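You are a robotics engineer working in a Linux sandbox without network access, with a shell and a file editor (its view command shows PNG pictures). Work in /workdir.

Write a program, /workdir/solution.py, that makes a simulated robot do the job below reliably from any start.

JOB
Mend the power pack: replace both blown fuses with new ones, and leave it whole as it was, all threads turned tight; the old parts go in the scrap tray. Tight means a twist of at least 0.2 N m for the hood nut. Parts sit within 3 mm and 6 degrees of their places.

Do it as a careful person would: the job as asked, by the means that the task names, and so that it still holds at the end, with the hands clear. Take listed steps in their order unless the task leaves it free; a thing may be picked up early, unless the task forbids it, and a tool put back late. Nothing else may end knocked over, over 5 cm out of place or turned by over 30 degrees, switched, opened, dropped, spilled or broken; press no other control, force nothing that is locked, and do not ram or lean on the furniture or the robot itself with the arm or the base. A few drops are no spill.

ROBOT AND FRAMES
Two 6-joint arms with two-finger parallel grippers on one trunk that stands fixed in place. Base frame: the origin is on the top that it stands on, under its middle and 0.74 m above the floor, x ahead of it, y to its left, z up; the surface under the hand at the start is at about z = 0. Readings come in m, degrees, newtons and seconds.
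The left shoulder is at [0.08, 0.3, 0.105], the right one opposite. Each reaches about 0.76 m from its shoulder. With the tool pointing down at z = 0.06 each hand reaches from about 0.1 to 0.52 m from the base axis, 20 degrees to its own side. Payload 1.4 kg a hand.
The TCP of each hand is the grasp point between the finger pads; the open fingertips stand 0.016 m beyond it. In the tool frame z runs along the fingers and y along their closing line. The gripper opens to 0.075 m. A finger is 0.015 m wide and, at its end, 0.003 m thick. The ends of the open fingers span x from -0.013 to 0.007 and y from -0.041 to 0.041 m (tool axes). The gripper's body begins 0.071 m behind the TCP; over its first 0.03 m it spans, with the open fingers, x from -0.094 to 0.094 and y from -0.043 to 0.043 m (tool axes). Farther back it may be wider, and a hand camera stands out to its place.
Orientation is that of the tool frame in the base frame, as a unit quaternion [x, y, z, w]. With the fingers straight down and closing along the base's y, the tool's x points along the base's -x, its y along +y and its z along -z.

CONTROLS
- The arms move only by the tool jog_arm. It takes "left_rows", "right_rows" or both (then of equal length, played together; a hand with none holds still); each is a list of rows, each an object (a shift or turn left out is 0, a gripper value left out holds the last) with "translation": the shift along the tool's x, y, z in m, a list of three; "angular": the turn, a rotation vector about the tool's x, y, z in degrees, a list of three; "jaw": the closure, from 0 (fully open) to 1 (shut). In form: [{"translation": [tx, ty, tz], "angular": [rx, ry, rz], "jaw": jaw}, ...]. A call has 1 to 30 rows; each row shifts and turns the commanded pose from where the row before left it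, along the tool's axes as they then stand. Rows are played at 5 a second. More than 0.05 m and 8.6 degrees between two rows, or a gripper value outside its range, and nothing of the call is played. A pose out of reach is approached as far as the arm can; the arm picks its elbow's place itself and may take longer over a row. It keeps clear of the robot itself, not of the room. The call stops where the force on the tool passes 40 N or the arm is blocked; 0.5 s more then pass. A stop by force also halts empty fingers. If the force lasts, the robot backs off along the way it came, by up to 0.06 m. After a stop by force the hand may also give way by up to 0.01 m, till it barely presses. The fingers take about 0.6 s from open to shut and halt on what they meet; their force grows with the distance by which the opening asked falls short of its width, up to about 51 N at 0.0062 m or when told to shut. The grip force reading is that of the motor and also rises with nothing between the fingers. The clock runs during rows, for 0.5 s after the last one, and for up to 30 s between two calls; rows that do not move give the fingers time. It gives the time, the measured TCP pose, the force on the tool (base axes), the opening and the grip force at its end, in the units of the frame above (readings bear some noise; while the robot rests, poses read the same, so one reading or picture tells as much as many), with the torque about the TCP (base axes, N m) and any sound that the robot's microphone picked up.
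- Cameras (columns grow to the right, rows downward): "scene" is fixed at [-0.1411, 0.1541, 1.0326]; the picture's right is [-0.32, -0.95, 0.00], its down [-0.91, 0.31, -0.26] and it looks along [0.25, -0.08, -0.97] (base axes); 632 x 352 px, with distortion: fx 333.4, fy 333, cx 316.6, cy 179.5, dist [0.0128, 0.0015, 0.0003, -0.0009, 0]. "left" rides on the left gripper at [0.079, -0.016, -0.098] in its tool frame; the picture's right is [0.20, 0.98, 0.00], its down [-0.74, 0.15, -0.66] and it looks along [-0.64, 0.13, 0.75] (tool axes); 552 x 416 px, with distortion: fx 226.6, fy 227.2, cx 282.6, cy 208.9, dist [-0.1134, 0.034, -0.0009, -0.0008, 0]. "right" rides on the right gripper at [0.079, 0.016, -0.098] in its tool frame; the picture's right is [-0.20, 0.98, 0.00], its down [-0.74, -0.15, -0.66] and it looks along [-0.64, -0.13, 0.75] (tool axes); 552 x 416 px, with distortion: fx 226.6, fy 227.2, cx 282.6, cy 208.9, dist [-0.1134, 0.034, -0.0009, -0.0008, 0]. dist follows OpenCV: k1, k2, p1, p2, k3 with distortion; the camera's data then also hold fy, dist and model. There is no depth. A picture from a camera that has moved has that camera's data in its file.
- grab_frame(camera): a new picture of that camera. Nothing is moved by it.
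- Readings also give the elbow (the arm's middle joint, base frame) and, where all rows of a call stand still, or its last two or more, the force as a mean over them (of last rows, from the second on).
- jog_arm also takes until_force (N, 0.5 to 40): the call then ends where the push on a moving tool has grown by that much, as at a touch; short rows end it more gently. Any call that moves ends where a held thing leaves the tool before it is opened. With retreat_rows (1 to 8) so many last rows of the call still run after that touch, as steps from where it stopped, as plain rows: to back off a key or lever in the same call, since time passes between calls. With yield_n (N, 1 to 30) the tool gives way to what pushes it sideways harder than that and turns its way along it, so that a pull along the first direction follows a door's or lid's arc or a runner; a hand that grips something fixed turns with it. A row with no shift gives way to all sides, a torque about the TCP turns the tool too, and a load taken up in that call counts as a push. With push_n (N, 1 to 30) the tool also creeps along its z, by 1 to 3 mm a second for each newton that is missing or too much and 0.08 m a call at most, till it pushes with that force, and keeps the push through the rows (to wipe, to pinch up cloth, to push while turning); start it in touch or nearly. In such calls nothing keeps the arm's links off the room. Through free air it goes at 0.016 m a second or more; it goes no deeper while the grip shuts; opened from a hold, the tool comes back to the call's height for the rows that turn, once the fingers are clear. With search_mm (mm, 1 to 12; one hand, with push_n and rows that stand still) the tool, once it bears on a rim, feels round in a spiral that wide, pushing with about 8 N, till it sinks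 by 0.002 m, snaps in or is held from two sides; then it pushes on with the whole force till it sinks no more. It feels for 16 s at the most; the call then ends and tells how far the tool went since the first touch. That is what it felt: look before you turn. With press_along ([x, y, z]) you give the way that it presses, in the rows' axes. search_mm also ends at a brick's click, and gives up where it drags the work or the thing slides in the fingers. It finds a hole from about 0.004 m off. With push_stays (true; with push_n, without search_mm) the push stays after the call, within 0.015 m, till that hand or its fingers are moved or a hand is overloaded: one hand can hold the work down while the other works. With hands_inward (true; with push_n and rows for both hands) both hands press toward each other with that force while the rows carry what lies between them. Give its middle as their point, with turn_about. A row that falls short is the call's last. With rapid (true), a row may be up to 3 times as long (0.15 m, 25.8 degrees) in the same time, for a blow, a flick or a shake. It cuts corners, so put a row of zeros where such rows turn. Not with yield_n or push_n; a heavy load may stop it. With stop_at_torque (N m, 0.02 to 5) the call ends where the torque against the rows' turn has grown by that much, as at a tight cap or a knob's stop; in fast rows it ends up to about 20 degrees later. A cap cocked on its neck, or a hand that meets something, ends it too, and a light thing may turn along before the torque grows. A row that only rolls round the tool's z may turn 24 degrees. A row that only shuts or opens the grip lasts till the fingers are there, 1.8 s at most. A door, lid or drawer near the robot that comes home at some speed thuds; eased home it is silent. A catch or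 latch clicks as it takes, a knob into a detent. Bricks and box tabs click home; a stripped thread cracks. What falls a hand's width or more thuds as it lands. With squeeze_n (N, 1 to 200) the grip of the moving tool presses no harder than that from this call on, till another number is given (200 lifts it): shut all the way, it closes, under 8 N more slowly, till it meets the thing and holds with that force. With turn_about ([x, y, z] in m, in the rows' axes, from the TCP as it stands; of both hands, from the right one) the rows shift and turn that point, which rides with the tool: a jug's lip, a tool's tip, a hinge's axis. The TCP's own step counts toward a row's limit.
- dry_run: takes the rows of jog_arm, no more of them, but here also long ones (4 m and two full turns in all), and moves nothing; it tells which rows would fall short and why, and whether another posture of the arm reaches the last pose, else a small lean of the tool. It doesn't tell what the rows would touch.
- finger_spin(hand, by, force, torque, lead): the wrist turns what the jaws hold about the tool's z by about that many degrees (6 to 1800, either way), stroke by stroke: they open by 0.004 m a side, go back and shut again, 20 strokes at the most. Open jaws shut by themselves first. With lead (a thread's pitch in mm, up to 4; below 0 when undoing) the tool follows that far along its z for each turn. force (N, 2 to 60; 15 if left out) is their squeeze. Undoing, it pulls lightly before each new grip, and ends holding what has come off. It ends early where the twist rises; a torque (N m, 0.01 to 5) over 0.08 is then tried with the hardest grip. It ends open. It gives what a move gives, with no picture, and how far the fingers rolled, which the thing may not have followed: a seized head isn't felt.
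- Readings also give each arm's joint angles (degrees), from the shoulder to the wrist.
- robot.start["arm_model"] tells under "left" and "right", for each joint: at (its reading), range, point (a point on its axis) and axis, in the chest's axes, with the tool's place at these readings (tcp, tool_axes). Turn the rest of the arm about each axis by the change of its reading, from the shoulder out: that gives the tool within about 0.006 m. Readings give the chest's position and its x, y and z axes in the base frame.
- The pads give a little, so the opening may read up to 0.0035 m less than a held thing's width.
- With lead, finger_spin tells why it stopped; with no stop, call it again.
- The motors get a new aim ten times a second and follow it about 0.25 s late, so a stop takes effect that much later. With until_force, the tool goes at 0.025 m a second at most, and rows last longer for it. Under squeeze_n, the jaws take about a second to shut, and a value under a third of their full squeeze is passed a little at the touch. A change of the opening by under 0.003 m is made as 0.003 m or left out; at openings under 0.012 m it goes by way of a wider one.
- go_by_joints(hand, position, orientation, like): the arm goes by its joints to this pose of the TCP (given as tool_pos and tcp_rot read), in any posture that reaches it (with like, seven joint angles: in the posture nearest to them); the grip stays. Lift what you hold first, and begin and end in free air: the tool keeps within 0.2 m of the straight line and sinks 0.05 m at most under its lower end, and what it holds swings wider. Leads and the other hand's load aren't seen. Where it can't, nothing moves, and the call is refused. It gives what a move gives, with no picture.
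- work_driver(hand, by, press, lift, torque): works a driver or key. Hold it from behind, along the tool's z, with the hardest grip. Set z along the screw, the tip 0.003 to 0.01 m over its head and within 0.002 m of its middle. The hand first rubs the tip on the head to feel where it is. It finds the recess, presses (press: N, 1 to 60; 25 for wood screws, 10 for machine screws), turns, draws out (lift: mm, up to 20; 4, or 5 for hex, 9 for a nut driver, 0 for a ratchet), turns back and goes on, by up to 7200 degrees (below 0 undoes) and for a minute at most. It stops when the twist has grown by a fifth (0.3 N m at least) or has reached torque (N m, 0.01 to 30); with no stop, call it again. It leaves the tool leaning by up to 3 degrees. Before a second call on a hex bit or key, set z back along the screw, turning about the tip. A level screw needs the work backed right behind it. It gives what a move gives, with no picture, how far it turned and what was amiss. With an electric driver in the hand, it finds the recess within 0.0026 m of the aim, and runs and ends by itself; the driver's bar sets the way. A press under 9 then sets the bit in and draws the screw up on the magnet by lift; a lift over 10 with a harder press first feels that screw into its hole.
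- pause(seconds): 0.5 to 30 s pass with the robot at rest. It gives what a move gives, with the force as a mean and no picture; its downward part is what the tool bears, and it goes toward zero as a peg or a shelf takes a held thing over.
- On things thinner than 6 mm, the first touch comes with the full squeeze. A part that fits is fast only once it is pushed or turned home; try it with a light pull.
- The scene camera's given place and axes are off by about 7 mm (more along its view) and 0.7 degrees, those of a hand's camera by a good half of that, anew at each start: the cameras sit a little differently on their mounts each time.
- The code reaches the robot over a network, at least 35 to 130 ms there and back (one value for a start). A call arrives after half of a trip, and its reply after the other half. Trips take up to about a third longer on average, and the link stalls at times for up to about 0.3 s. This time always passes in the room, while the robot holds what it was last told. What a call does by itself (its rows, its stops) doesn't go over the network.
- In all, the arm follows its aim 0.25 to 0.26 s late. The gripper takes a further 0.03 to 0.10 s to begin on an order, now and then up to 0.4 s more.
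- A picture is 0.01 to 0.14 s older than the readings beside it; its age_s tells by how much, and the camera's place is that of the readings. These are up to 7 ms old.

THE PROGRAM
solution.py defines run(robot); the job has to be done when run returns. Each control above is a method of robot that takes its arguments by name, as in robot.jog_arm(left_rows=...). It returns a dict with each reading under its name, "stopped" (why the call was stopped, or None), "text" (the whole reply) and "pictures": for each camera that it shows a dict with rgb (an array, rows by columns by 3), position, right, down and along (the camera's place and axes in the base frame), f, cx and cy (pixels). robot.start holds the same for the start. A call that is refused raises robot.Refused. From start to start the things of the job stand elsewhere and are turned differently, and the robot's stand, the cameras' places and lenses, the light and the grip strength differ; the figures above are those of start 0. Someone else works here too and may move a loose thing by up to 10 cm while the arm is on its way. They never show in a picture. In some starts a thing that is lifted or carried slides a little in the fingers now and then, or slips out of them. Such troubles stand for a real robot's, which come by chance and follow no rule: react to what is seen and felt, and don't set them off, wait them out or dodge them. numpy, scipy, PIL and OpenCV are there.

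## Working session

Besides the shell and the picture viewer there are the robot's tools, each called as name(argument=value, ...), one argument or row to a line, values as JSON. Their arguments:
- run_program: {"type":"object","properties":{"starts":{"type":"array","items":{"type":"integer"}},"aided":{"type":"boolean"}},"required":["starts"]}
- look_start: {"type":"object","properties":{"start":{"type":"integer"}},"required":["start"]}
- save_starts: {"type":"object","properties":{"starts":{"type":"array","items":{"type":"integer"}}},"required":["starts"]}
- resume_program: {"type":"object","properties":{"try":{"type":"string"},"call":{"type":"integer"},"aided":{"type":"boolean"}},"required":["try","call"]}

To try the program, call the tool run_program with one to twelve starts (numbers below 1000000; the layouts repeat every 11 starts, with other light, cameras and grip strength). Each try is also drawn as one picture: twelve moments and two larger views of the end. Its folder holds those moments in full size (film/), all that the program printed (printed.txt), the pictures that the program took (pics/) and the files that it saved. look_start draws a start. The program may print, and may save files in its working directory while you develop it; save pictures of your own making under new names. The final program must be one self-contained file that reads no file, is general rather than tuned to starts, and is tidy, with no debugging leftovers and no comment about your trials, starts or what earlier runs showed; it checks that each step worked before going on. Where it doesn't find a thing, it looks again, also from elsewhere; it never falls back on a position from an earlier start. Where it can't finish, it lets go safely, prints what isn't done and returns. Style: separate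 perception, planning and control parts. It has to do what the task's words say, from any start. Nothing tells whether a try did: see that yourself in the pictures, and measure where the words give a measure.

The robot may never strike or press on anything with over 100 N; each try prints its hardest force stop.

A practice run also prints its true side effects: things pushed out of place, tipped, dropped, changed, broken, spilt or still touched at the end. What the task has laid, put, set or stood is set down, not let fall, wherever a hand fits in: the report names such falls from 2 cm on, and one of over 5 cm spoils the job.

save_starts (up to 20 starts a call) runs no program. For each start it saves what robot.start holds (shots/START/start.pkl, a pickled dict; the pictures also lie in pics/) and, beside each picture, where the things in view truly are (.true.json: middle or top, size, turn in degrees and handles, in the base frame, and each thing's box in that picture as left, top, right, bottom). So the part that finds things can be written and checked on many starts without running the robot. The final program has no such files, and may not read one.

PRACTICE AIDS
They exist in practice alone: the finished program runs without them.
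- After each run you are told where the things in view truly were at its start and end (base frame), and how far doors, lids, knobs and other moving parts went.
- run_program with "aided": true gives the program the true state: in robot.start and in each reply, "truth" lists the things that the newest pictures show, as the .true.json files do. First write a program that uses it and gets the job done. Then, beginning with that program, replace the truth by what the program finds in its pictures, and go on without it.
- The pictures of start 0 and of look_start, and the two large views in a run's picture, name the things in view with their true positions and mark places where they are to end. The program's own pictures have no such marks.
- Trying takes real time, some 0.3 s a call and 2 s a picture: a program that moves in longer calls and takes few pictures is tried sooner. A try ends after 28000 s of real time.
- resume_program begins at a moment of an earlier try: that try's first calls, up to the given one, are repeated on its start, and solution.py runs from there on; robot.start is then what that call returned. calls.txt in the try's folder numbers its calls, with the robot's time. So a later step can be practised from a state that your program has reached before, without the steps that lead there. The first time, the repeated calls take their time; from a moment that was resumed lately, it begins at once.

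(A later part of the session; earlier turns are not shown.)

```bash
cd /workdir/src; cat p0_head.py p1_geometry.py; cat x_job.py x_fuse.py dev_wrap.py rs.sh build.py
```

```text
"""Mends the power pack: both blown fuses go to the scrap tray, two new ones go in,
and the hood is put back and screwed tight.

Lengths are in metres and angles in degrees. A pose is a 4 x 4 matrix in the base frame.
The file has five parts: geometry, perception, planning, control and the job itself.
"""
import copy
import functools
import itertools
import re
from dataclasses import dataclass, field, replace

import cv2
import numpy as np
from scipy.ndimage import map_coordinates
from scipy.optimize import least_squares
from scipy.spatial import ConvexHull
from scipy.spatial.transform import Rotation

# ======================================================================================
# Geometry: frames, the arms' kinematics and the shapes of the things
# ======================================================================================

X, Y, Z = np.eye(3)
FINGERS_DOWN = np.diag([-1.0, 1.0, -1.0])
HALF_TURN = np.diag([-1.0, -1.0, 1.0, 1.0])
inverse = np.linalg.inv


def turn(vector):
    """The rotation for a rotation vector in degrees."""
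    return cv2.Rodrigues(np.radians(np.asarray(vector, float)))[0]


def turn_between(start, end):
    """The rotation vector (base axes) that turns one pose into another."""
    return Rotation.from_matrix(end[:3, :3] @ start[:3, :3].T).as_rotvec(degrees=True)


def frame(position=(0, 0, 0), rotation=np.eye(3)):
    pose = np.eye(4)
    pose[:3, :3], pose[:3, 3] = rotation, position
    return pose


def level(position, yaw=0.0):
    return frame(position, turn(yaw * Z))


def levelled(pose, height=0.0):
    """The pose with its tilt taken out, at this height."""
    return level((*pose[:2, 3], height), yaw_of(pose))


def pointing_down(position, yaw):
    """A tool pose; at yaw 0 the hand's camera is on the side toward -x."""
    return frame(position, turn(yaw * Z) @ FINGERS_DOWN)


def shifted(pose, by):
    return frame(pose[:3, 3] + by, pose[:3, :3])


def turned(pose, vector):
    """The pose turned about its own origin by a rotation vector in base axes."""
    return frame(pose[:3, 3], turn(vector) @ pose[:3, :3])


def apply(pose, points):
    return np.asarray(points, float) @ pose[:3, :3].T + pose[:3, 3]


def yaw_of(pose):
    return np.degrees(np.arctan2(pose[1, 0], pose[0, 0]))


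def tilt_of(pose):
    return np.degrees(np.arccos(np.clip(pose[2, 2], -1, 1)))


def apart(a, b):
    """The horizontal distance between two poses."""
    return np.linalg.norm(a[:2, 3] - b[:2, 3])


def wrapped(degrees, period=360):
    return (degrees + period / 2) % period - period / 2


def aligned(pose, like):
    """The pose, or the same turned half round, whichever is more like another."""
    return pose if pose[:2, 0] @ like[:2, 0] >= 0 else pose @ HALF_TURN


def unit(vectors):
    return vectors / np.maximum(np.linalg.norm(vectors, axis=-1, keepdims=True), 1e-12)


def heading(degrees):
    return turn(degrees * Z) @ X


def lattice(low, high, step):
    """Points that fill a box, at most a step apart."""
    counts = np.ceil(np.subtract(high, low) / step - 1e-6).astype(int) + 1
    return np.array(list(itertools.product(*(np.linspace(*axis) for axis in zip(low, high, counts)))))


def straight_line(start, end, step, turn_step=7.0):
    """Evenly spaced poses from just after start up to end."""
    shift, rotation = end[:3, 3] - start[:3, 3], turn_between(start, end)
    count = int(np.ceil(max(np.linalg.norm(shift) / step, np.linalg.norm(rotation) / turn_step, 1)))
    return [turned(shifted(start, shift * t), rotation * t) for t in np.arange(1, count + 1) / count]


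class Kinematics:
    """One arm. Its true joint angles are the motors' readings plus `offsets`."""

    LIMITS = np.array([[-148, 173], [-88, 118], [2, 175], [-88, 88], [2, 178], [-118, 118]], float)
    UPPER_ARM, FOREARM, WRIST, TOOL = 0.264, (0.245, 0, 0.06), 0.074, np.array([0.044, 0, 0.1663])

    def __init__(self, side):
        self.sign = 1 if side == "left" else -1
        self.base = np.array([0.06, 0.3 * self.sign, 0.105])
        self.offsets = np.zeros(6)

    def skeleton(self, q):
        """The shoulder, the elbow, the wrist's frame (x pointing outward) and the tool's pose."""
        plane = turn(-self.sign * q[0] * Z)
        shoulder = self.base + plane @ (0.02 * X)
        elbow = shoulder + plane @ turn(q[1] * Y) @ (self.UPPER_ARM * Z)
        pitched = plane @ turn((q[1] + q[2] + q[3] - 180) * Y)
        wrist = elbow + plane @ turn((q[1] + q[2] - 90) * Y) @ self.FOREARM - pitched @ (self.WRIST * Z)
        rotation = pitched @ turn(self.sign * (q[4] - 90) * X) @ turn(self.sign * q[5] * Z) @ FINGERS_DOWN
        return shoulder, elbow, frame(wrist, pitched), frame(wrist + rotation @ self.TOOL, rotation)

    def forward(self, q):
        return self.skeleton(q)[3]

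    def joints(self, pose):
        """The joint angles for a pose; where it is too far, those of the stretched arm, off limits."""
        wrist = pose[:3, 3] - pose[:3, :3] @ self.TOOL - self.base
        bearing = np.degrees(np.arctan2(wrist[1], wrist[0]))
        hand = turn(-bearing * Z) @ pose[:3, :3] @ FINGERS_DOWN
        pitch = np.arctan2(hand[0, 2], hand[2, 2])
        roll = -np.arcsin(np.clip(hand[1, 2], -1, 1))
        spin = np.arctan2(hand[1, 0], hand[1, 1])
        out = np.hypot(wrist[0], wrist[1]) - 0.02 + self.WRIST * np.sin(pitch)
        up = wrist[2] + self.WRIST * np.cos(pitch)
        upper, fore = self.UPPER_ARM, np.linalg.norm(self.FOREARM)
        cosine = (out ** 2 + up ** 2 - upper ** 2 - fore ** 2) / (2 * upper * fore)
        if abs(cosine) > 0.98:
            return np.full(6, 999.0)
        bend = np.arccos(cosine)
        shoulder = np.arctan2(out, up) - np.arctan2(fore * np.sin(bend), upper + fore * cosine)
        elbow = bend + np.arctan2(self.FOREARM[2], self.FOREARM[0])
        return np.degrees([-self.sign * np.radians(bearing), shoulder, elbow, pitch + np.pi - shoulder - elbow,
                           self.sign * roll + np.pi / 2, self.sign * spin])

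    def true_pose(self, read):
        return self.forward(self.joints(read) + self.offsets)

    def read_pose(self, true):
        return self.forward(self.joints(true) - self.offsets)

    def slack(self, true):
        """How far the nearest joint is from its limit with the tool at this pose."""
        q = self.joints(true) - self.offsets
        return min((q - self.LIMITS[:, 0]).min(), (self.LIMITS[:, 1] - q).min())

    def bearing(self, pose):
        return np.degrees(np.arctan2(pose[1, 3] - self.base[1], pose[0, 3] - self.base[0]))

    def polar(self, radius, bearing, height):
        return np.append((self.base + radius * heading(bearing))[:2], height)


# The pack's frame lies on the table under its middle, with x along it and y toward its back.
# The hood's frame has the same origin while the hood is on.
PACK_HALF = np.array([0.09, 0.06])
DECK, HOOD_TOP, HANDLE_TOP, STUD_TOP = 0.046, 0.09, 0.118, 0.101
BOARD_HALF = np.array([0.082, 0.052])
STUDS = [np.array([x, 0, STUD_TOP]) for x in (-0.072, 0.072)]
HOLDERS = [np.array([x, -0.028, 0.0615]) for x in (-0.029, 0.029)]  # the middles of seated fuses
SLOT_PITCH, SLOT_WIDTH, SLOT_SPAN, SLOTS = 0.008, 0.00236, (0.024, 0.050), 13
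NUT_RADIUS, NUT_HEIGHT, THREAD_PITCH = 0.013, 0.014, 0.001
NUT_SEATED, NUT_FREE = HOOD_TOP + NUT_HEIGHT / 2, 0.103  # the heights of its middle at the two ends of the thread
FUSE_RADIUS, FUSE_LENGTH = 0.005, 0.038
TRAY_HALF, TRAY_FLOOR, TRAY_RIM = np.array([0.065, 0.05]), 0.004, 0.022
REST_HALF, REST_BASE, REST_TOP = np.array([0.03, 0.045]), 0.01, 0.022
CRADLES = [np.array([x, y, 0]) for x in (-0.015, 0.015) for y in (-0.024, 0.024)]  # on the fuse rest
LEAFLET_WIDTH, LEAFLET_LEAN, LEAFLET_LENGTH = 0.42, 33.0, 0.32
HANDLE_WIDTH = 0.015
HEIGHT_AT_REST = {"hood": -DECK, "nut": NUT_HEIGHT / 2, "new fuse": FUSE_RADIUS, "blown fuse": FUSE_RADIUS}  # of the origin
FINGERTIP = 0.0156  # beyond the TCP
CAMERA = np.array([0.079, 0, -0.098])  # about where it is in the tool frame


def cylinder(radius, *heights):
    """Points on level circles about the z axis."""
    return np.array([radius * heading(angle) + height * Z for height in heights for angle in range(0, 360, 12)])


FUSE_SHAPE = [cylinder(FUSE_RADIUS, -FUSE_LENGTH / 2, FUSE_LENGTH / 2)[:, ::-1]]
TRAY_SHAPE = [np.vstack([corner + cylinder(0.008, 0, TRAY_RIM) for corner in lattice((*0.008 - TRAY_HALF, 0), (*TRAY_HALF - 0.008, 0), 1)])]
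SHAPES = {"nut": [cylinder(0.0127, NUT_HEIGHT / 2), cylinder(0.003, NUT_HEIGHT / 2)], "tray": TRAY_SHAPE,
          "stud": [cylinder(0.003, HOOD_TOP - STUD_TOP, 0)], "new fuse": FUSE_SHAPE, "blown fuse": FUSE_SHAPE}


def finger_outline(z, opening):
    """The corners of the cross-section of the finger on the +y side, at this tool z."""
    far = max(-0.005 - 0.92 * (FINGERTIP - z), -0.051)
    thickness = np.interp(z, [-0.05, -0.014, FINGERTIP], [0.0238, 0.00855, 0.0025])
    inner = opening / 2
    return np.array([[0.0067, inner, z], [0.0067, inner + thickness, z],
                     [far, inner + max(thickness / 2, 0.0025), z], [far, inner, z]])


def hand_parts(opening):
    """The hand as convex parts, each given by its corners in the tool frame."""
    heights = (FINGERTIP, -0.014, -0.035, -0.05, -0.065)
    fingers = [np.vstack([finger_outline(a, opening), finger_outline(b, opening)]) * [1, side, 1]
               for side in (1, -1) for a, b in zip(heights, heights[1:])]
    half = max(0.045, opening / 2 + 0.024)
    return fingers + [np.array(list(itertools.product((-0.094, 0.008), (-half, half), (-0.053, -0.14))))]


def box(pose, low, high):
    """An obstacle between two corners of a frame, as (inverse pose of its middle, half size)."""
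    low, high = np.asarray(low, float), np.asarray(high, float)
    return inverse(pose @ frame((low + high) / 2)), (high - low) / 2


def block(pose, half, bottom, top):
    return box(pose, (-half[0], -half[1], bottom), (half[0], half[1], top))


def corners_of(obstacle):
    to_box, half = obstacle
    return apply(inverse(to_box), lattice(-half, half, 1.0))


def boxes_of(thing):
    if thing.kind == "hood":
        return [block(thing.pose, PACK_HALF, DECK, HOOD_TOP), block(thing.pose, (0.032, 0.008), HOOD_TOP, HANDLE_TOP)]
    if thing.kind == "nut":
        return [block(thing.pose, (NUT_RADIUS, NUT_RADIUS), -NUT_HEIGHT / 2, NUT_HEIGHT / 2)]
    return [block(thing.pose, (FUSE_LENGTH / 2, FUSE_RADIUS), -FUSE_RADIUS, FUSE_RADIUS)]


def distances_to(points, obstacles):
    """For each obstacle, each point's distance from it; below zero inside it."""
    beyond = np.array([np.abs(apply(to_box, points)) - half for to_box, half in obstacles])
    return np.linalg.norm(np.maximum(beyond, 0), axis=-1) + np.minimum(beyond.max(-1), 0)


def distance_to(points, obstacles):
    return distances_to(points, obstacles).min(0)


def distance_to_rod(points, start, end, radius):
    offsets, rod = points - start, np.subtract(end, start)
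    share = np.clip((offsets * rod).sum(-1) / (rod * rod).sum(-1), 0, 1)
    return np.linalg.norm(offsets - share[..., None] * rod, axis=-1) - radius


# The robot's own work place: its table, the bench to the left of that, the wall to the right and the arms' foot plates.
TABLE_MIDDLE, TABLE_HALF = frame((0.3, -0.078, 0)), np.array([0.4, 0.508])
TABLE = block(TABLE_MIDDLE, TABLE_HALF, -0.1, 0)
FURNITURE = [box(frame(), (-0.2, 0.435, -0.1), (0.8, 0.8, 0.145)), box(frame(), (-0.2, -0.8, -0.1), (0.8, -0.595, 0.6))]
FOOT_PLATES = [block(frame((0.06, y, 0)), (0.04, 0.104), -0.01, 0.008) for y in (0.3, -0.3)]
TRUNK = [((0, 0, -0.05), (0, 0, 0.03), 0.05), ((0, 0, 0), (0, 0, 0.075), 0.035), ((0, 0, 0.09), (-0.14, 0, 0.5), 0.018),
         ((0.06, 0.3, 0), (0.06, 0.3, 0.1), 0.04), ((0.06, -0.3, 0), (0.06, -0.3, 0.1), 0.04)]  # rods: ends and radius


ATTEMPTS = 5
_print = print


def print(*a):
    log("   PRINT", *a)
    _print(f"#{CALLS[0]}", *a)


RESUME = None
_fs, _bf = fit_shape, best_fit


def best_fit(view, kind, guess, *a, **k):
    import sys
    out = _bf(view, kind, guess, *a, **k)
    if not sys._getframe(1).f_code.co_name.startswith(("<", "find_small")):
        log("   best_fit", kind, "moved", ((inverse(guess) @ out[0])[:3, 3] * 1e3).round(1), "%.2f" % out[1])
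    return out


def fit_shape(view, kind, guess, *a, **k):
    import sys
    out = _fs(view, kind, guess, *a, **k)
    if not sys._getframe(1).f_code.co_name.startswith(("<", "find_small")):
        log("   fit_shape", kind, "moved", ((inverse(guess) @ out[0])[:3, 3] * 1e3).round(1), "%.2f" % out[1])
    return out


traced(Job, "slide_of_held", lambda o: "%.1f" % (o * 1e3))
traced(NutWork, "do_up")
traced(ClipWork, "push_in")
_sees = World.sees


def sees(self, thing, views, radius=None):
    ok = _sees(self, thing, views, radius)
    log("   sees", thing.kind, ok, thing.place, P(thing.pose))
    return ok


World.sees = sees
traced(World, "sees_tray")
traced(Job, "approach", lambda o: (o[0].side, o[1]))
_detour = WayFinder.detour


def detour(self):
    t = time.process_time()
    way = _detour(self)
    log("   detour room %.0f" % (self.step * 1e3 - 10), way and len(way), "%.1fs" % (time.process_time() - t))
    return way


WayFinder.detour = detour
_press = Arm.press


def press(self, goal, *a, **k):
    import sys
    out = _press(self, goal, *a, **k)
    f = sys._getframe(1)
    if f.f_code.co_name in ("find_end_stop", "push_in"):
        w = f.f_locals["self"]
        log("   clip along %.1f lateral %.1f rise %.1f" % (*(inverse(w.seat) @ self.held.pose)[:2, 3] * 1e3, w.rise() * 1e3))
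    return out


Arm.press = press
traced(Arm, "touch", lambda o: "%.1f" % (o * 1e3))


def show_truth():
    if TRUTH[0]:
        log("   TRUTH", *["%s%s%s/%s" % (o["name"].replace("power pack ", "").replace(" ", ""), [round(x * 1e3) for x in o["centre"]], o["yaw"], o["tilt"])
                          for o in TRUTH[0] if "centre" in o and "leaflet" not in o["name"]])


def run(robot):
    robot = Proxy(robot)
    first = 0
    if RESUME:
        job, first, CALLS[0] = load_state(RESUME, robot)
    else:
        job = Job(robot)
    try:
        for i, (what, how, *things) in enumerate(job.steps()):
            if i < first:
                continue
            views, job.views = job.views, job.views if i < 3 else []
            dump_state((job, i, CALLS[0]), f"step{i}_{CALLS[0]}.p")
            job.views = views
            STEP_START[0] = CALLS[0]
            log("=====", i, what, "call", CALLS[0])
            ok = job.attempt(what, how, *things)
            log("   time", robot.last.get("t"))
            show_truth()
            if not ok:
                print("FAILED", i, what)
                return
        job.attempt("finish", job.finish)
        print("done", CALLS[0])
    except Exception:
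        print("step", i, traceback.format_exc()[-300:])
exec(open('/workdir/src/x_job.py').read().replace("RESUME = None","RESUME = '%s'" % glob.glob('/workdir/runs/040_start8/step8_*.p')[0]))


def true_fuse(tag):
    T = TRUTH[0]
    ch = [t for t in T if 'chassis' in t['name'] and 'centre' in t][0]
    C = aligned(level((*ch['centre'][:2], 0), ch['yaw']), level((0, 0, 0), -90))
    tf = max((t for t in T if t['name'] == 'new fuse' and 'centre' in t), key=lambda t: t['centre'][2])
    tr = apply(inverse(C), tf['centre'])
    seat = min(HOLDERS, key=lambda h: abs(h[0] - tr[0]))
    _print(tag, ((tr - seat) * 1e3).round(1), tf['tilt'], tf['yaw'] - ch['yaw'])


def push_in(self):
    arm = self.arm
    def shot(tag):
        arm.look(); true_fuse(tag + " rise %.1f %s" % (self.rise() * 1e3, P(arm.pose)))
    arm.press(self.tool(-0.003, 0.005, 9), step=0.003); shot("dip")
    up = self.rise()
    arm.press(self.tool(-0.003, up, 9))
    arm.press(self.tool(0.003, up - 0.001, 9), step=0.003); shot("slide 3")
    arm.press(self.tool(0.009, up - 0.001, 9), step=0.003); shot("slide 9")
    arm.press(self.tool(0.009, up + 0.002, 9), step=0.003); shot("up 2")
    arm.press(self.tool(0.009, up + 0.004, 9), step=0.003); shot("up 4")
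    arm.press(self.tool(0.009, up + 0.006, 9), step=0.003); shot("up 6")
    raise RuntimeError("end")


ClipWork.push_in = push_in


# ---------------------------------------------------------------- development wrapper
import glob, os, pickle, time, traceback
np.set_printoptions(precision=4, suppress=True, linewidth=200)
CALLS = [0]
TRUTH = [None]
STEP_START = [0]


def log(*a):
    with open("log.txt", "a") as f:
        f.write(" ".join(map(str, a)) + "\n")


def P(pose):
    if pose is None:
        return "None"
    return "(%.1f %.1f %.1f | yaw %.1f tilt %.1f)" % (*(pose[:3, 3] * 1e3), yaw_of(pose), min(tilt_of(pose), 180 - tilt_of(pose)))


class Proxy:
    def __init__(self, robot):
        self._r = robot
        self.start, self.Refused = robot.start, robot.Refused
        TRUTH[0] = robot.start.get("truth")

    def __getattr__(self, name):
        def call(**kw):
            r = getattr(self._r, name)(**kw)
            CALLS[0] += 1
            STEP_START[0] += name == "dry_run"
            if CALLS[0] > STEP_START[0] + 260:
                raise RuntimeError("too many calls in this step")
            self.last = r
            if r.get("truth") is not None:
                TRUTH[0] = r["truth"]
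            if name == "dry_run" and "fall short" in r["text"]:
                log("   dry:", r["text"][:110])
            return r
        return call


_play, _look = Arm.play, Arm.look


def play(self, aims, opening=None, **options):
    import sys
    names, f = [], sys._getframe(1)
    while f is not None and len(names) < 4:
        if not f.f_code.co_name.startswith(("<", "_wrapped")):
            names.append(f.f_code.co_name)
        f = f.f_back
    try:
        return _play(self, aims, opening, **options)
    finally:
        r, s = self.robot.last, self.side
        f1 = lambda v: " ".join("%.1f" % x for x in v)
        p = self.pose
        log(f"#{CALLS[0]} {s[0]} {'<'.join(names[:3])} {len(aims)} ({f1(p[:3, 3] * 1e3)} y{wrapped(yaw_of(p) - 180):.0f} t{180 - tilt_of(p):.1f}) lag", f1((aims[-1][:3, 3] - self.read[:3, 3]) * 1e3),
            "/ %.1f" % turn_between(self.read, aims[-1])[2], "Fz", r[s + "_force"][2], "Tz", r[s + "_ft_torque"][2], "w%.1f g%.0f" % (self.opening * 1e3, r[s + "_grasp_force"]),
            r["stopped"] or "", r.get("heard", ""))


def look(self):
    import sys
    view = _look(self)
    r = self.robot.last
    tag = sys._getframe(1).f_code.co_name
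    view.truth, view.name = r.get("truth"), f"{CALLS[0]:03d}_{self.side[0]}_{tag}"
    pickle.dump({"pic": r["pictures"][self.side], "truth": r.get("truth"), "side": self.side, "read": self.read, "mount": self.mount,
                 "offsets": self.kinematics.offsets.copy(), "opening": self.opening, "tint": self.tint, "pose": self.pose,
                 "held": None if self.held is None else self.held.kind, "hold": self.hold}, open(view.name + ".pkl", "wb"))
    log("   look", view.name)
    return view


Arm.play, Arm.look = play, look


def traced(owner, name, show=lambda out: out):
    inner = owner[name] if isinstance(owner, dict) else getattr(owner, name)

    def _wrapped(*a, **k):
        t = time.process_time()
        out = inner(*a, **k)
        log(f"   {name} ->", show(out), "%.2fs" % (time.process_time() - t))
        return out
    if isinstance(owner, dict):
        owner[name] = _wrapped
    else:
        setattr(owner, name, _wrapped)


for _n in ("find_hood", "find_board", "calibrate_joints"):
    traced(globals(), _n, P)


def dump_state(state, name):
    class Out(pickle.Pickler):
        def persistent_id(self, o):
            if isinstance(o, Proxy):
                return "robot"
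            if isinstance(o, type) and globals().get(o.__name__) is o and o.__module__ == Proxy.__module__:
                return o.__name__
    with open(name, "wb") as f:
        Out(f).dump(state)


def load_state(name, robot):
    class In(pickle.Unpickler):
        def persistent_load(self, key):
            return robot if key == "robot" else globals()[key]
    return In(open(name, "rb")).load()
#!/bin/bash
# usage: rs.sh RUN STEP   (no args: no resume)
cd /workdir/src
if [ -z "$1" ]; then sed -i 's|^RESUME = .*|RESUME = None|' x_job.py; else f=$(ls /workdir/runs/$1*/step$2_*.p | tail -1); echo $f; sed -i "s|^RESUME = .*|RESUME = '$f'|" x_job.py; fi
python3 build.py x_job.py
import glob,sys,os
os.chdir('/workdir/src')
s=''.join(open(f).read() for f in sorted(glob.glob('p[0-9]_*.py'))).rstrip()+'\n'
open('main.py','w').write(s)
if 'final' in sys.argv: open('/workdir/solution.py','w').write(s)
elif len(sys.argv)>1: open('/workdir/solution.py','w').write(s+open('dev_wrap.py').read()+'\n'+open(sys.argv[1]).read())
```

```bash
cd /workdir/src; cat p3_planning.py
```

```text
# ======================================================================================
# Planning: which grasp to take, where to set things down and which way to go
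# ======================================================================================

TRAVEL_HEIGHTS = (0.11, 0.15, 0.175, 0.2)
JOINT_SLACK = 4.0
ROOM = 0.02  # the distance that a way should keep from everything


@functools.cache
def hand_points(opening):
    """Points over the hand, in the tool frame."""
    outlines = [finger_outline(z, opening) for z in (FINGERTIP, 0.006, -0.004, -0.014, -0.025, -0.035, -0.05)]
    finger = np.vstack([np.vstack([outline, (outline + np.roll(outline, 1, 0)) / 2]) for outline in outlines])
    half = opening / 2 + 0.02
    return np.vstack([finger, finger * [1, -1, 1],
                      lattice((-0.094, -half, -0.055), (0.007, half, -0.055), 0.013),  # the fingers' slides
                      lattice((-0.094, -0.043, -0.071), (0.007, 0.043, -0.071), 0.015),  # the body
                      lattice((0.07, -0.03, -0.122), (0.097, 0.03, -0.095), 0.03),  # the camera
                      lattice((-0.07, -0.025, -0.22), (-0.018, 0.025, -0.1), 0.052)])  # the wrist


def underside(thing):
    """Points over the underside of a thing, in its own frame."""
    to_box, half = boxes_of(Thing(thing.kind))[0]
    return apply(inverse(to_box), lattice(-half, half * [1, 1, -1], 0.013))


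WRIST_MOTOR = lattice((0.04, -0.025, -0.025), (0.1, 0.025, 0.025), 0.06)
UPPER_ARM_RADIUS, TRUNK_MARGIN = 0.048, 0.006


def rooms_at(kinematics, poses, points, obstacles):
    """For each tool pose, the hand's distance from each obstacle and from each part of the robot itself."""
    def hand(joints):
        shoulders, elbows, wrists, tools = zip(*map(kinematics.skeleton, joints))
        cloud = np.array([np.vstack([apply(tool, points), apply(wrist, WRIST_MOTOR)]) for tool, wrist in zip(tools, wrists)])
        return cloud, np.array(shoulders)[:, None], np.array(elbows)[:, None]

    true = np.array([kinematics.joints(pose) for pose in poses])
    cloud = hand(true)[0]
    rooms = [*distances_to(cloud, obstacles), *(distance_to_rod(cloud, *rod) - TRUNK_MARGIN for rod in TRUNK)]
    # The robot guards itself by its readings. Those are known exactly, so a third of the room will do.
    cloud, shoulders, elbows = hand(true - kinematics.offsets)
    rooms += [3 * distance_to_rod(cloud, *rod) for rod in (*TRUNK, (shoulders, elbows, UPPER_ARM_RADIUS))]
    return np.min(rooms, axis=2).T


def within_reach(kinematics, pose):
    """The pose with the fingers leant outward by as little as the joints need, or None."""
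    across = heading(kinematics.bearing(pose) - 90)
    leant = (turned(pose, lean * across) for lean in range(0, 41, 4))
    return next((candidate for candidate in leant if kinematics.slack(candidate) >= JOINT_SLACK), None)


def joint_line(kinematics, first, last, step=0.03):
    """Poses from just after one set of joint angles up to another, along which all joints move evenly."""
    count = 1 + int(np.abs(last - first).max() / 10)
    while True:
        poses = [kinematics.forward(q) for q in np.linspace(first, last, count + 1)]
        longest = max(max(np.linalg.norm(b[:3, 3] - a[:3, 3]) / step, np.linalg.norm(turn_between(a, b)) / 7.7)
                      for a, b in zip(poses, poses[1:]))
        if longest <= 1:
            return poses[1:]
        count = int(count * longest) + 1


class WayFinder:
    """Finds ways for a hand that keep `room` from each obstacle, or as much as it has at the start or the goal."""

    JOINT_WEIGHTS = np.array([2, 2, 2, 1, 1, 0.7])
    chance = np.random.default_rng(0)

    def __init__(self, kinematics, start, goal, points, obstacles, room):
        self.kinematics, self.start, self.goal = kinematics, start, goal
        self.rooms = functools.partial(rooms_at, kinematics, points=points, obstacles=obstacles)
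        self.needed = np.minimum(room, self.rooms([start, goal]).min(0) - 0.001)
        self.step = 0.01 + room

    def ways(self):
        """The plain ways first, then detours."""
        yield from (way for way in self.plain_ways() if self.free_part(way) == len(way))
        while way := self.detour():
            yield way

    def line(self, first, last):
        return joint_line(self.kinematics, first, last, self.step)

    def free_part(self, poses):
        """How many of these poses have room before the first that hasn't."""
        for first in range(0, len(poses), 8):
            tight = (self.rooms(poses[first:first + 8]) < self.needed).any(1)
            if tight.any():
                return first + tight.argmax()
        return len(poses)

    def plain_ways(self):
        """Ways up, across and down."""
        kinematics, start, goal = self.kinematics, self.start, self.goal
        lowest = min(start[2, 3], goal[2, 3])
        for height in [lowest] + [height for height in TRAVEL_HEIGHTS if height > lowest + 0.005]:
            first, last = (pose if pose[2, 3] >= height else within_reach(kinematics, shifted(pose, (height - pose[2, 3]) * Z))
                           for pose in (start, goal))
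            if first is not None and last is not None:
                yield ((straight_line(start, first, self.step) if first is not start else [])
                       + self.line(kinematics.joints(first), kinematics.joints(last))
                       + (straight_line(last, goal, self.step) if last is not goal else []))

    def random_posture(self):
        kinematics, ends = self.kinematics, (self.start, self.goal)
        bearings = sorted(map(kinematics.bearing, ends))
        radius = max(0.26, *(apart(end, frame(kinematics.base)) for end in ends))
        height = min(TRAVEL_HEIGHTS[0], *(end[2, 3] for end in ends))
        while True:
            place = self.chance.uniform((0.13, bearings[0] - 15, height), (radius, bearings[1] + 15, 0.19))
            pose = within_reach(kinematics, pointing_down(kinematics.polar(*place), place[1] + self.chance.uniform(-110, 110)))
            if pose is not None:
                return kinematics.joints(pose)

    def grow(self, tree, target):
        """Extends a tree, a list of chains of postures from its root, toward a posture as far as there is room."""
        tips = np.array([chain[-1] for chain in tree])
        chain = tree[np.linalg.norm((tips - target) * self.JOINT_WEIGHTS, axis=1).argmin()]
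        poses = self.line(chain[-1], target)
        postures = np.linspace(chain[-1], target, len(poses) + 1)[1:1 + self.free_part(poses)]
        tree += [chain + [posture] for posture in postures[::-2]]
        return chain + list(postures[-1:])

    def detour(self):
        """Grows a tree from either end till the two meet, then cuts the corners. None if they don't meet."""
        trees = [[[self.kinematics.joints(end)]] for end in (self.start, self.goal)]
        for leading in [0, 1] * 60:
            chains = {leading: self.grow(trees[leading], self.random_posture())}
            chains[1 - leading] = self.grow(trees[1 - leading], chains[leading][-1])
            if np.allclose(chains[0][-1], chains[1][-1]):
                corners, way = chains[0] + chains[1][-2::-1], []
                while len(corners) > 1:
                    lines = ((index, self.line(corners[0], corners[index])) for index in range(len(corners) - 1, 0, -1))
                    index, line = next((index, line) for index, line in lines if index == 1 or self.free_part(line) == len(line))
                    corners, way = corners[index:], way + line
                return way
        return None


def backed_off(kinematics, tool, distance):
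    """The pose this far back along the fingers."""
    return within_reach(kinematics, tool @ frame(-distance * Z))


def room_to_work(kinematics, tool, points, obstacles):
    """The room that the hand has at a pose and on the last of its way there; -1 if it is out of reach."""
    if kinematics.slack(tool) < JOINT_SLACK + 2:
        return -1.0
    approach = [tool] + [backed_off(kinematics, tool, distance) for distance in (0.025, 0.05)]
    return -1.0 if any(pose is None for pose in approach) else rooms_at(kinematics, approach, points, obstacles).min()


HOOD_LEAN = 16  # without it the wrist couldn't lift the hood clear of the studs
HOOD_GRIP_HEIGHT = HANDLE_TOP - 0.005


@dataclass(frozen=True)
class Grasp:
    """How the hand stands to a thing: turned about the vertical, leant about the jaws' line and rolled across it."""
    width: float  # of the thing between the pads
    gap: float  # beside each open finger
    yaw: float
    lean: float = 0.0
    roll: float = 0.0
    offset: float = 0.0  # of the fingers from the thing's middle, away from the hand's camera

    @property
    def opening(self):
        return self.width + 2 * self.gap

    @property
    def standoff(self):
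        """How much higher than planned the hand stops when its lower fingertip meets the surface."""
        return (self.opening / 2 + 0.0025) * np.sin(np.radians(abs(self.roll)))

    def tool(self, thing):
        """The tool's pose for this grasp of the thing where it is."""
        yaw = yaw_of(thing.pose) + self.yaw
        rotation = turn(yaw * Z) @ turn(self.roll * X) @ turn(-self.lean * Y) @ FINGERS_DOWN
        if thing.kind == "hood":
            return frame(apply(thing.pose, HOOD_GRIP_HEIGHT * Z), rotation) @ frame(0.004 * X)
        between_pads = np.array([-0.001 + 0.007 * np.sin(np.radians(self.lean)), 0, FINGERTIP - HEIGHT_AT_REST[thing.kind]])
        return frame(thing.pose[:3, 3] + self.offset * heading(yaw) - rotation @ between_pads, rotation)

    def hold(self, thing, tool):
        """The thing's pose in the tool frame once the fingers have shut on it; its x or y points to the hand's camera."""
        seen = inverse(tool) @ thing.pose
        pitch = np.degrees(np.arctan2(-seen[0, 2], -seen[2, 2]))
        spin = 0 if thing.kind == "nut" else 90 * round(self.yaw / 90) % (360 if thing.kind == "hood" else 180)
        flip = 180 * (thing.kind == "hood")
        return frame(seen[:3, 3] * [1, 0, 1], turn(pitch * Y) @ turn(180 * X) @ turn((flip - spin) * Z))

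    def is_square(self, kind):
        """Whether the thing can be mounted straight from this grasp."""
        if kind == "hood":
            return self.lean == HOOD_LEAN and self.yaw == 0
        return self.lean == self.offset == 0 and (kind == "nut" or self.yaw % 180 == 0 and abs(self.roll) <= 10)


HOOD_GRASP = Grasp(HANDLE_WIDTH, 0.012, 0, HOOD_LEAN)
REGRASP_COST = 20  # of a grasp after which the thing has to be set down and taken again


def grasp_choices(kind):
    leans, rolls = (0, 10, -10, 20, -20, 30, -30, 40), (0, 10, -10, 20, -20)
    if kind == "hood":
        return [replace(HOOD_GRASP, yaw=yaw, lean=lean * HOOD_LEAN) for yaw in (0, 180) for lean in (-1, 0, 1, 2)]
    if kind == "nut":
        return [Grasp(2 * NUT_RADIUS, 0.008, yaw, lean) for yaw in range(0, 360, 20) for lean in leans]
    ways = [(0.007, 0, 0), (0.004, 0, 0), (0.008, 18, 0), (0.008, -18, 0)] + [(0.006, 0, by) for by in (-0.014, -0.007, 0.007, 0.014)]
    across = [Grasp(2 * FUSE_RADIUS, gap, flip + askew, lean, roll, offset)
              for flip in (0, 180) for lean in leans for roll in rolls for gap, askew, offset in ways]
    return across + [Grasp(FUSE_LENGTH, 0.005, yaw, lean, 0, offset) for yaw in (90, 270) for lean in leans for offset in (0, 0.003, 0.0055)]


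def is_screened(thing, tool, obstacles):
    """Whether an obstacle hides a thing from the camera of a hand that comes down to this pose."""
    sight = np.linspace(thing.pose[:3, 3], apply(tool, CAMERA - 0.03 * Z), 16)
    return distance_to(sight[2:], obstacles).min() < 0.004


def grasp_cost(kinematics, thing, grasp, obstacles):
    """How poor a grasp is. Where things are isn't known exactly, so one that seems to graze something is a last resort."""
    tool = grasp.tool(thing)
    room = room_to_work(kinematics, tool, hand_points(grasp.opening), obstacles)
    if room < -0.004:
        return np.inf
    q = kinematics.joints(tool)
    askew = 0 if thing.kind == "nut" else abs(wrapped(grasp.yaw, 90))
    cramped = 60 * max(0.0, 1 - room / 0.012) + 1e4 * max(0.0, 0.001 - room) + 5e3 * max(0.0, 0.007 - grasp.gap)
    crooked = 0.3 * abs(grasp.lean) + 0.7 * abs(grasp.roll) + 0.6 * askew + 1e3 * abs(grasp.offset)
    strained = 0.05 * abs(q[5]) + 2 * max(0.0, q[2] - 146) + 800 * max(0.0, apart(tool, frame(kinematics.base)) - 0.26) ** 2
    blind = thing.kind != "hood" and is_screened(thing, tool, obstacles)
    return cramped + crooked + strained + 40 * blind + REGRASP_COST * (not grasp.is_square(thing.kind))


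def plan_grasps(world, thing, arms):
    """The possible ways to take a loose thing, as (cost, kinematics, grasp)."""
    obstacles = world.obstacles(without=[thing], floor=thing.pose[2, 3] - HEIGHT_AT_REST[thing.kind])
    plans = [(grasp_cost(kinematics, thing, grasp, obstacles), kinematics, grasp)
             for kinematics in arms for grasp in grasp_choices(thing.kind)]
    return [plan for plan in plans if plan[0] < np.inf]


def facing(kinematics, pose):
    """The pose, or the same turned half round, whichever has its x toward the arm's foot."""
    return aligned(pose, level((0, 0, 0), kinematics.bearing(pose) + 180))


def plan_set_downs(world, kinematics, thing, hold, opening, places):
    """Tool poses that put the held thing at one of these (cost, pose) places, the best first."""
    points, obstacles = hand_points(opening), world.obstacles(without=[thing])
    ranked = []
    for cost, place in places:
        tool = place @ inverse(hold)
        tool = shifted(tool, -min(0.0, apply(tool, points)[:, 2].min() - place[2, 3] + HEIGHT_AT_REST[thing.kind]) * Z)
        room = room_to_work(kinematics, tool, points, obstacles)
        if room > 0:
            ranked.append((cost + 60 * max(0.0, 1 - room / ROOM) + 0.1 * abs(kinematics.joints(tool)[5]), tool))
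    return [tool for _, tool in sorted(ranked, key=lambda entry: entry[0])]


def table_places(world, thing, giver, taker, keep_free=()):
    """Places on the table where one arm can put a thing and another, or the same, can take it squarely, as (cost, pose)."""
    spots = lattice((-0.06, -0.56, HEIGHT_AT_REST[thing.kind]), (0.4, 0.4, HEIGHT_AT_REST[thing.kind]), 0.02)
    radii = np.array([np.linalg.norm((spots - kinematics.base)[:, :2], axis=1) for kinematics in {giver, taker}])
    near = (radii.max(0) < 0.4) & (radii.min(0) > 0.14)
    spots = spots[near]
    away = [np.linalg.norm((spots - pose[:3, 3])[:, :2], axis=1) for pose in (thing.pose, *thing.spots)]
    costs = 2000 * ((radii[:, near] - 0.21) ** 2).sum(0) + 50 * away[0] + 40 * sum(distance < 0.05 for distance in away[1:])
    obstacles, places = world.obstacles(without=[thing]) + list(keep_free), []
    for yaw in range(0, 360, 30):
        footprints = spots[:, None] + apply(level((0, 0, 0), yaw), underside(thing))
        inland = (TABLE_HALF - np.abs(footprints - TABLE_MIDDLE[:3, 3])[..., :2]).min(-1)
        clear = np.min([distance_to(footprints, obstacles), distance_to_rod(footprints, *TRUNK[0]), inland], axis=(0, 2))
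        bare = np.minimum(world.table.bare_around(footprints).min(1), clear)
        crowding = 100 * np.maximum(1 - bare / 0.08, 0) ** 2 + 150 * (bare < 0.01)
        places += [(cost, level(spot, yaw)) for cost, spot in zip((costs + crowding)[clear > 0.01], spots[clear > 0.01])]
    square = [grasp for grasp in grasp_choices(thing.kind) if grasp.is_square(thing.kind) and not grasp.roll]
    good = ((cost, pose) for cost, pose in sorted(places, key=lambda place: place[0])
            if any(grasp_cost(taker, Thing(thing.kind, pose), grasp, obstacles) < REGRASP_COST for grasp in square))
    return list(itertools.islice(good, 240))


def tray_places(world, thing):
    """Places in the tray for a blown fuse, as (cost, pose)."""
    obstacles = world.obstacles(without=[thing])
    poses = [world.tray @ level((x, 0, TRAY_FLOOR + FUSE_RADIUS), yaw) for x in (-0.022, 0, 0.022) for yaw in range(0, 360, 30)]
    clearances = [distance_to(apply(pose, FUSE_SHAPE[0]), obstacles).min() for pose in poses]
    off_centre = [10 * (apart(pose, world.tray) < 0.01) for pose in poses]
    return [(cost + 40 * max(0.0, 1 - clear / ROOM), pose) for cost, clear, pose in zip(off_centre, clearances, poses) if clear > 0.004]


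def yaw_over_stud(kinematics, pack, stud):
    """A yaw of the hand askew to the pack, at which its camera sees the hood's slots past the fingers."""
    bearing = kinematics.bearing(stud)
    return bearing + wrapped(yaw_of(pack) + 45 - bearing, 90)


def stroke_range(kinematics, nut):
    """The lowest and the highest yaw to which the hand can turn about a nut at this point."""
    middle = kinematics.bearing(frame(nut))

    def fits(yaw):
        return kinematics.slack(pointing_down(nut + 0.015 * Z, yaw)) > JOINT_SLACK

    return [middle + side * next(by for by in range(0, 121, 5) if by == 120 or not fits(middle + side * (by + 10))) for side in (-1, 1)]


# ---- where to look from --------------------------------------------------------------

LOOKOUT_HEIGHT = 0.16
HOME = (-15, 0.2, 0)  # the bearing toward the other arm, the radius and the hand's spin
TOUR = [HOME, (30, 0.21, 0), (105, 0.18, -65), (70, 0.21, 0), (70, 0.21, 90)]


def station(kinematics, bearing, radius, spin):
    sign = kinematics.sign
    return within_reach(kinematics, pointing_down(kinematics.polar(radius, -sign * bearing, LOOKOUT_HEIGHT), -sign * (bearing + spin)))


def pack_lookouts(kinematics, pack):
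    """Poses over the nearer half of the pack that differ as much as they can."""
    stud = min((apply(pack, stud) for stud in STUDS), key=lambda point: np.linalg.norm(point - kinematics.base))
    for share, spin in ((0.5, 65), (1, 0), (0.5, -65)):
        at = levelled(shifted(pack, share * (stud - pack[:3, 3])), LOOKOUT_HEIGHT)
        yield within_reach(kinematics, pointing_down(at[:3, 3], kinematics.bearing(at) - kinematics.sign * spin))


def lookouts(arms, near):
    """(kinematics, pose) pairs from which to search the table, beginning near a pose."""
    rings = [(bearing, 0.19) for bearing in range(-60, 136, 32)] + [(bearing, 0.29) for bearing in range(36, 111, 24)]
    pairs = [(kinematics, station(kinematics, bearing, radius, spin))
             for kinematics in arms for bearing, radius in rings for spin in (0, -75, 75)]
    pairs = [(kinematics, pose) for kinematics, pose in pairs if pose is not None]
    chosen = []
    while pairs:  # a pose like one that was used already comes later
        costs = [apart(pose, near) + 0.1 * sum(apart(pose, used) < 0.03 for _, used in chosen)
                 + 0.05 * (bool(chosen) and kinematics is not chosen[-1][0]) for kinematics, pose in pairs]
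        chosen.append(pairs.pop(int(np.argmin(costs))))
        yield chosen[-1]
```

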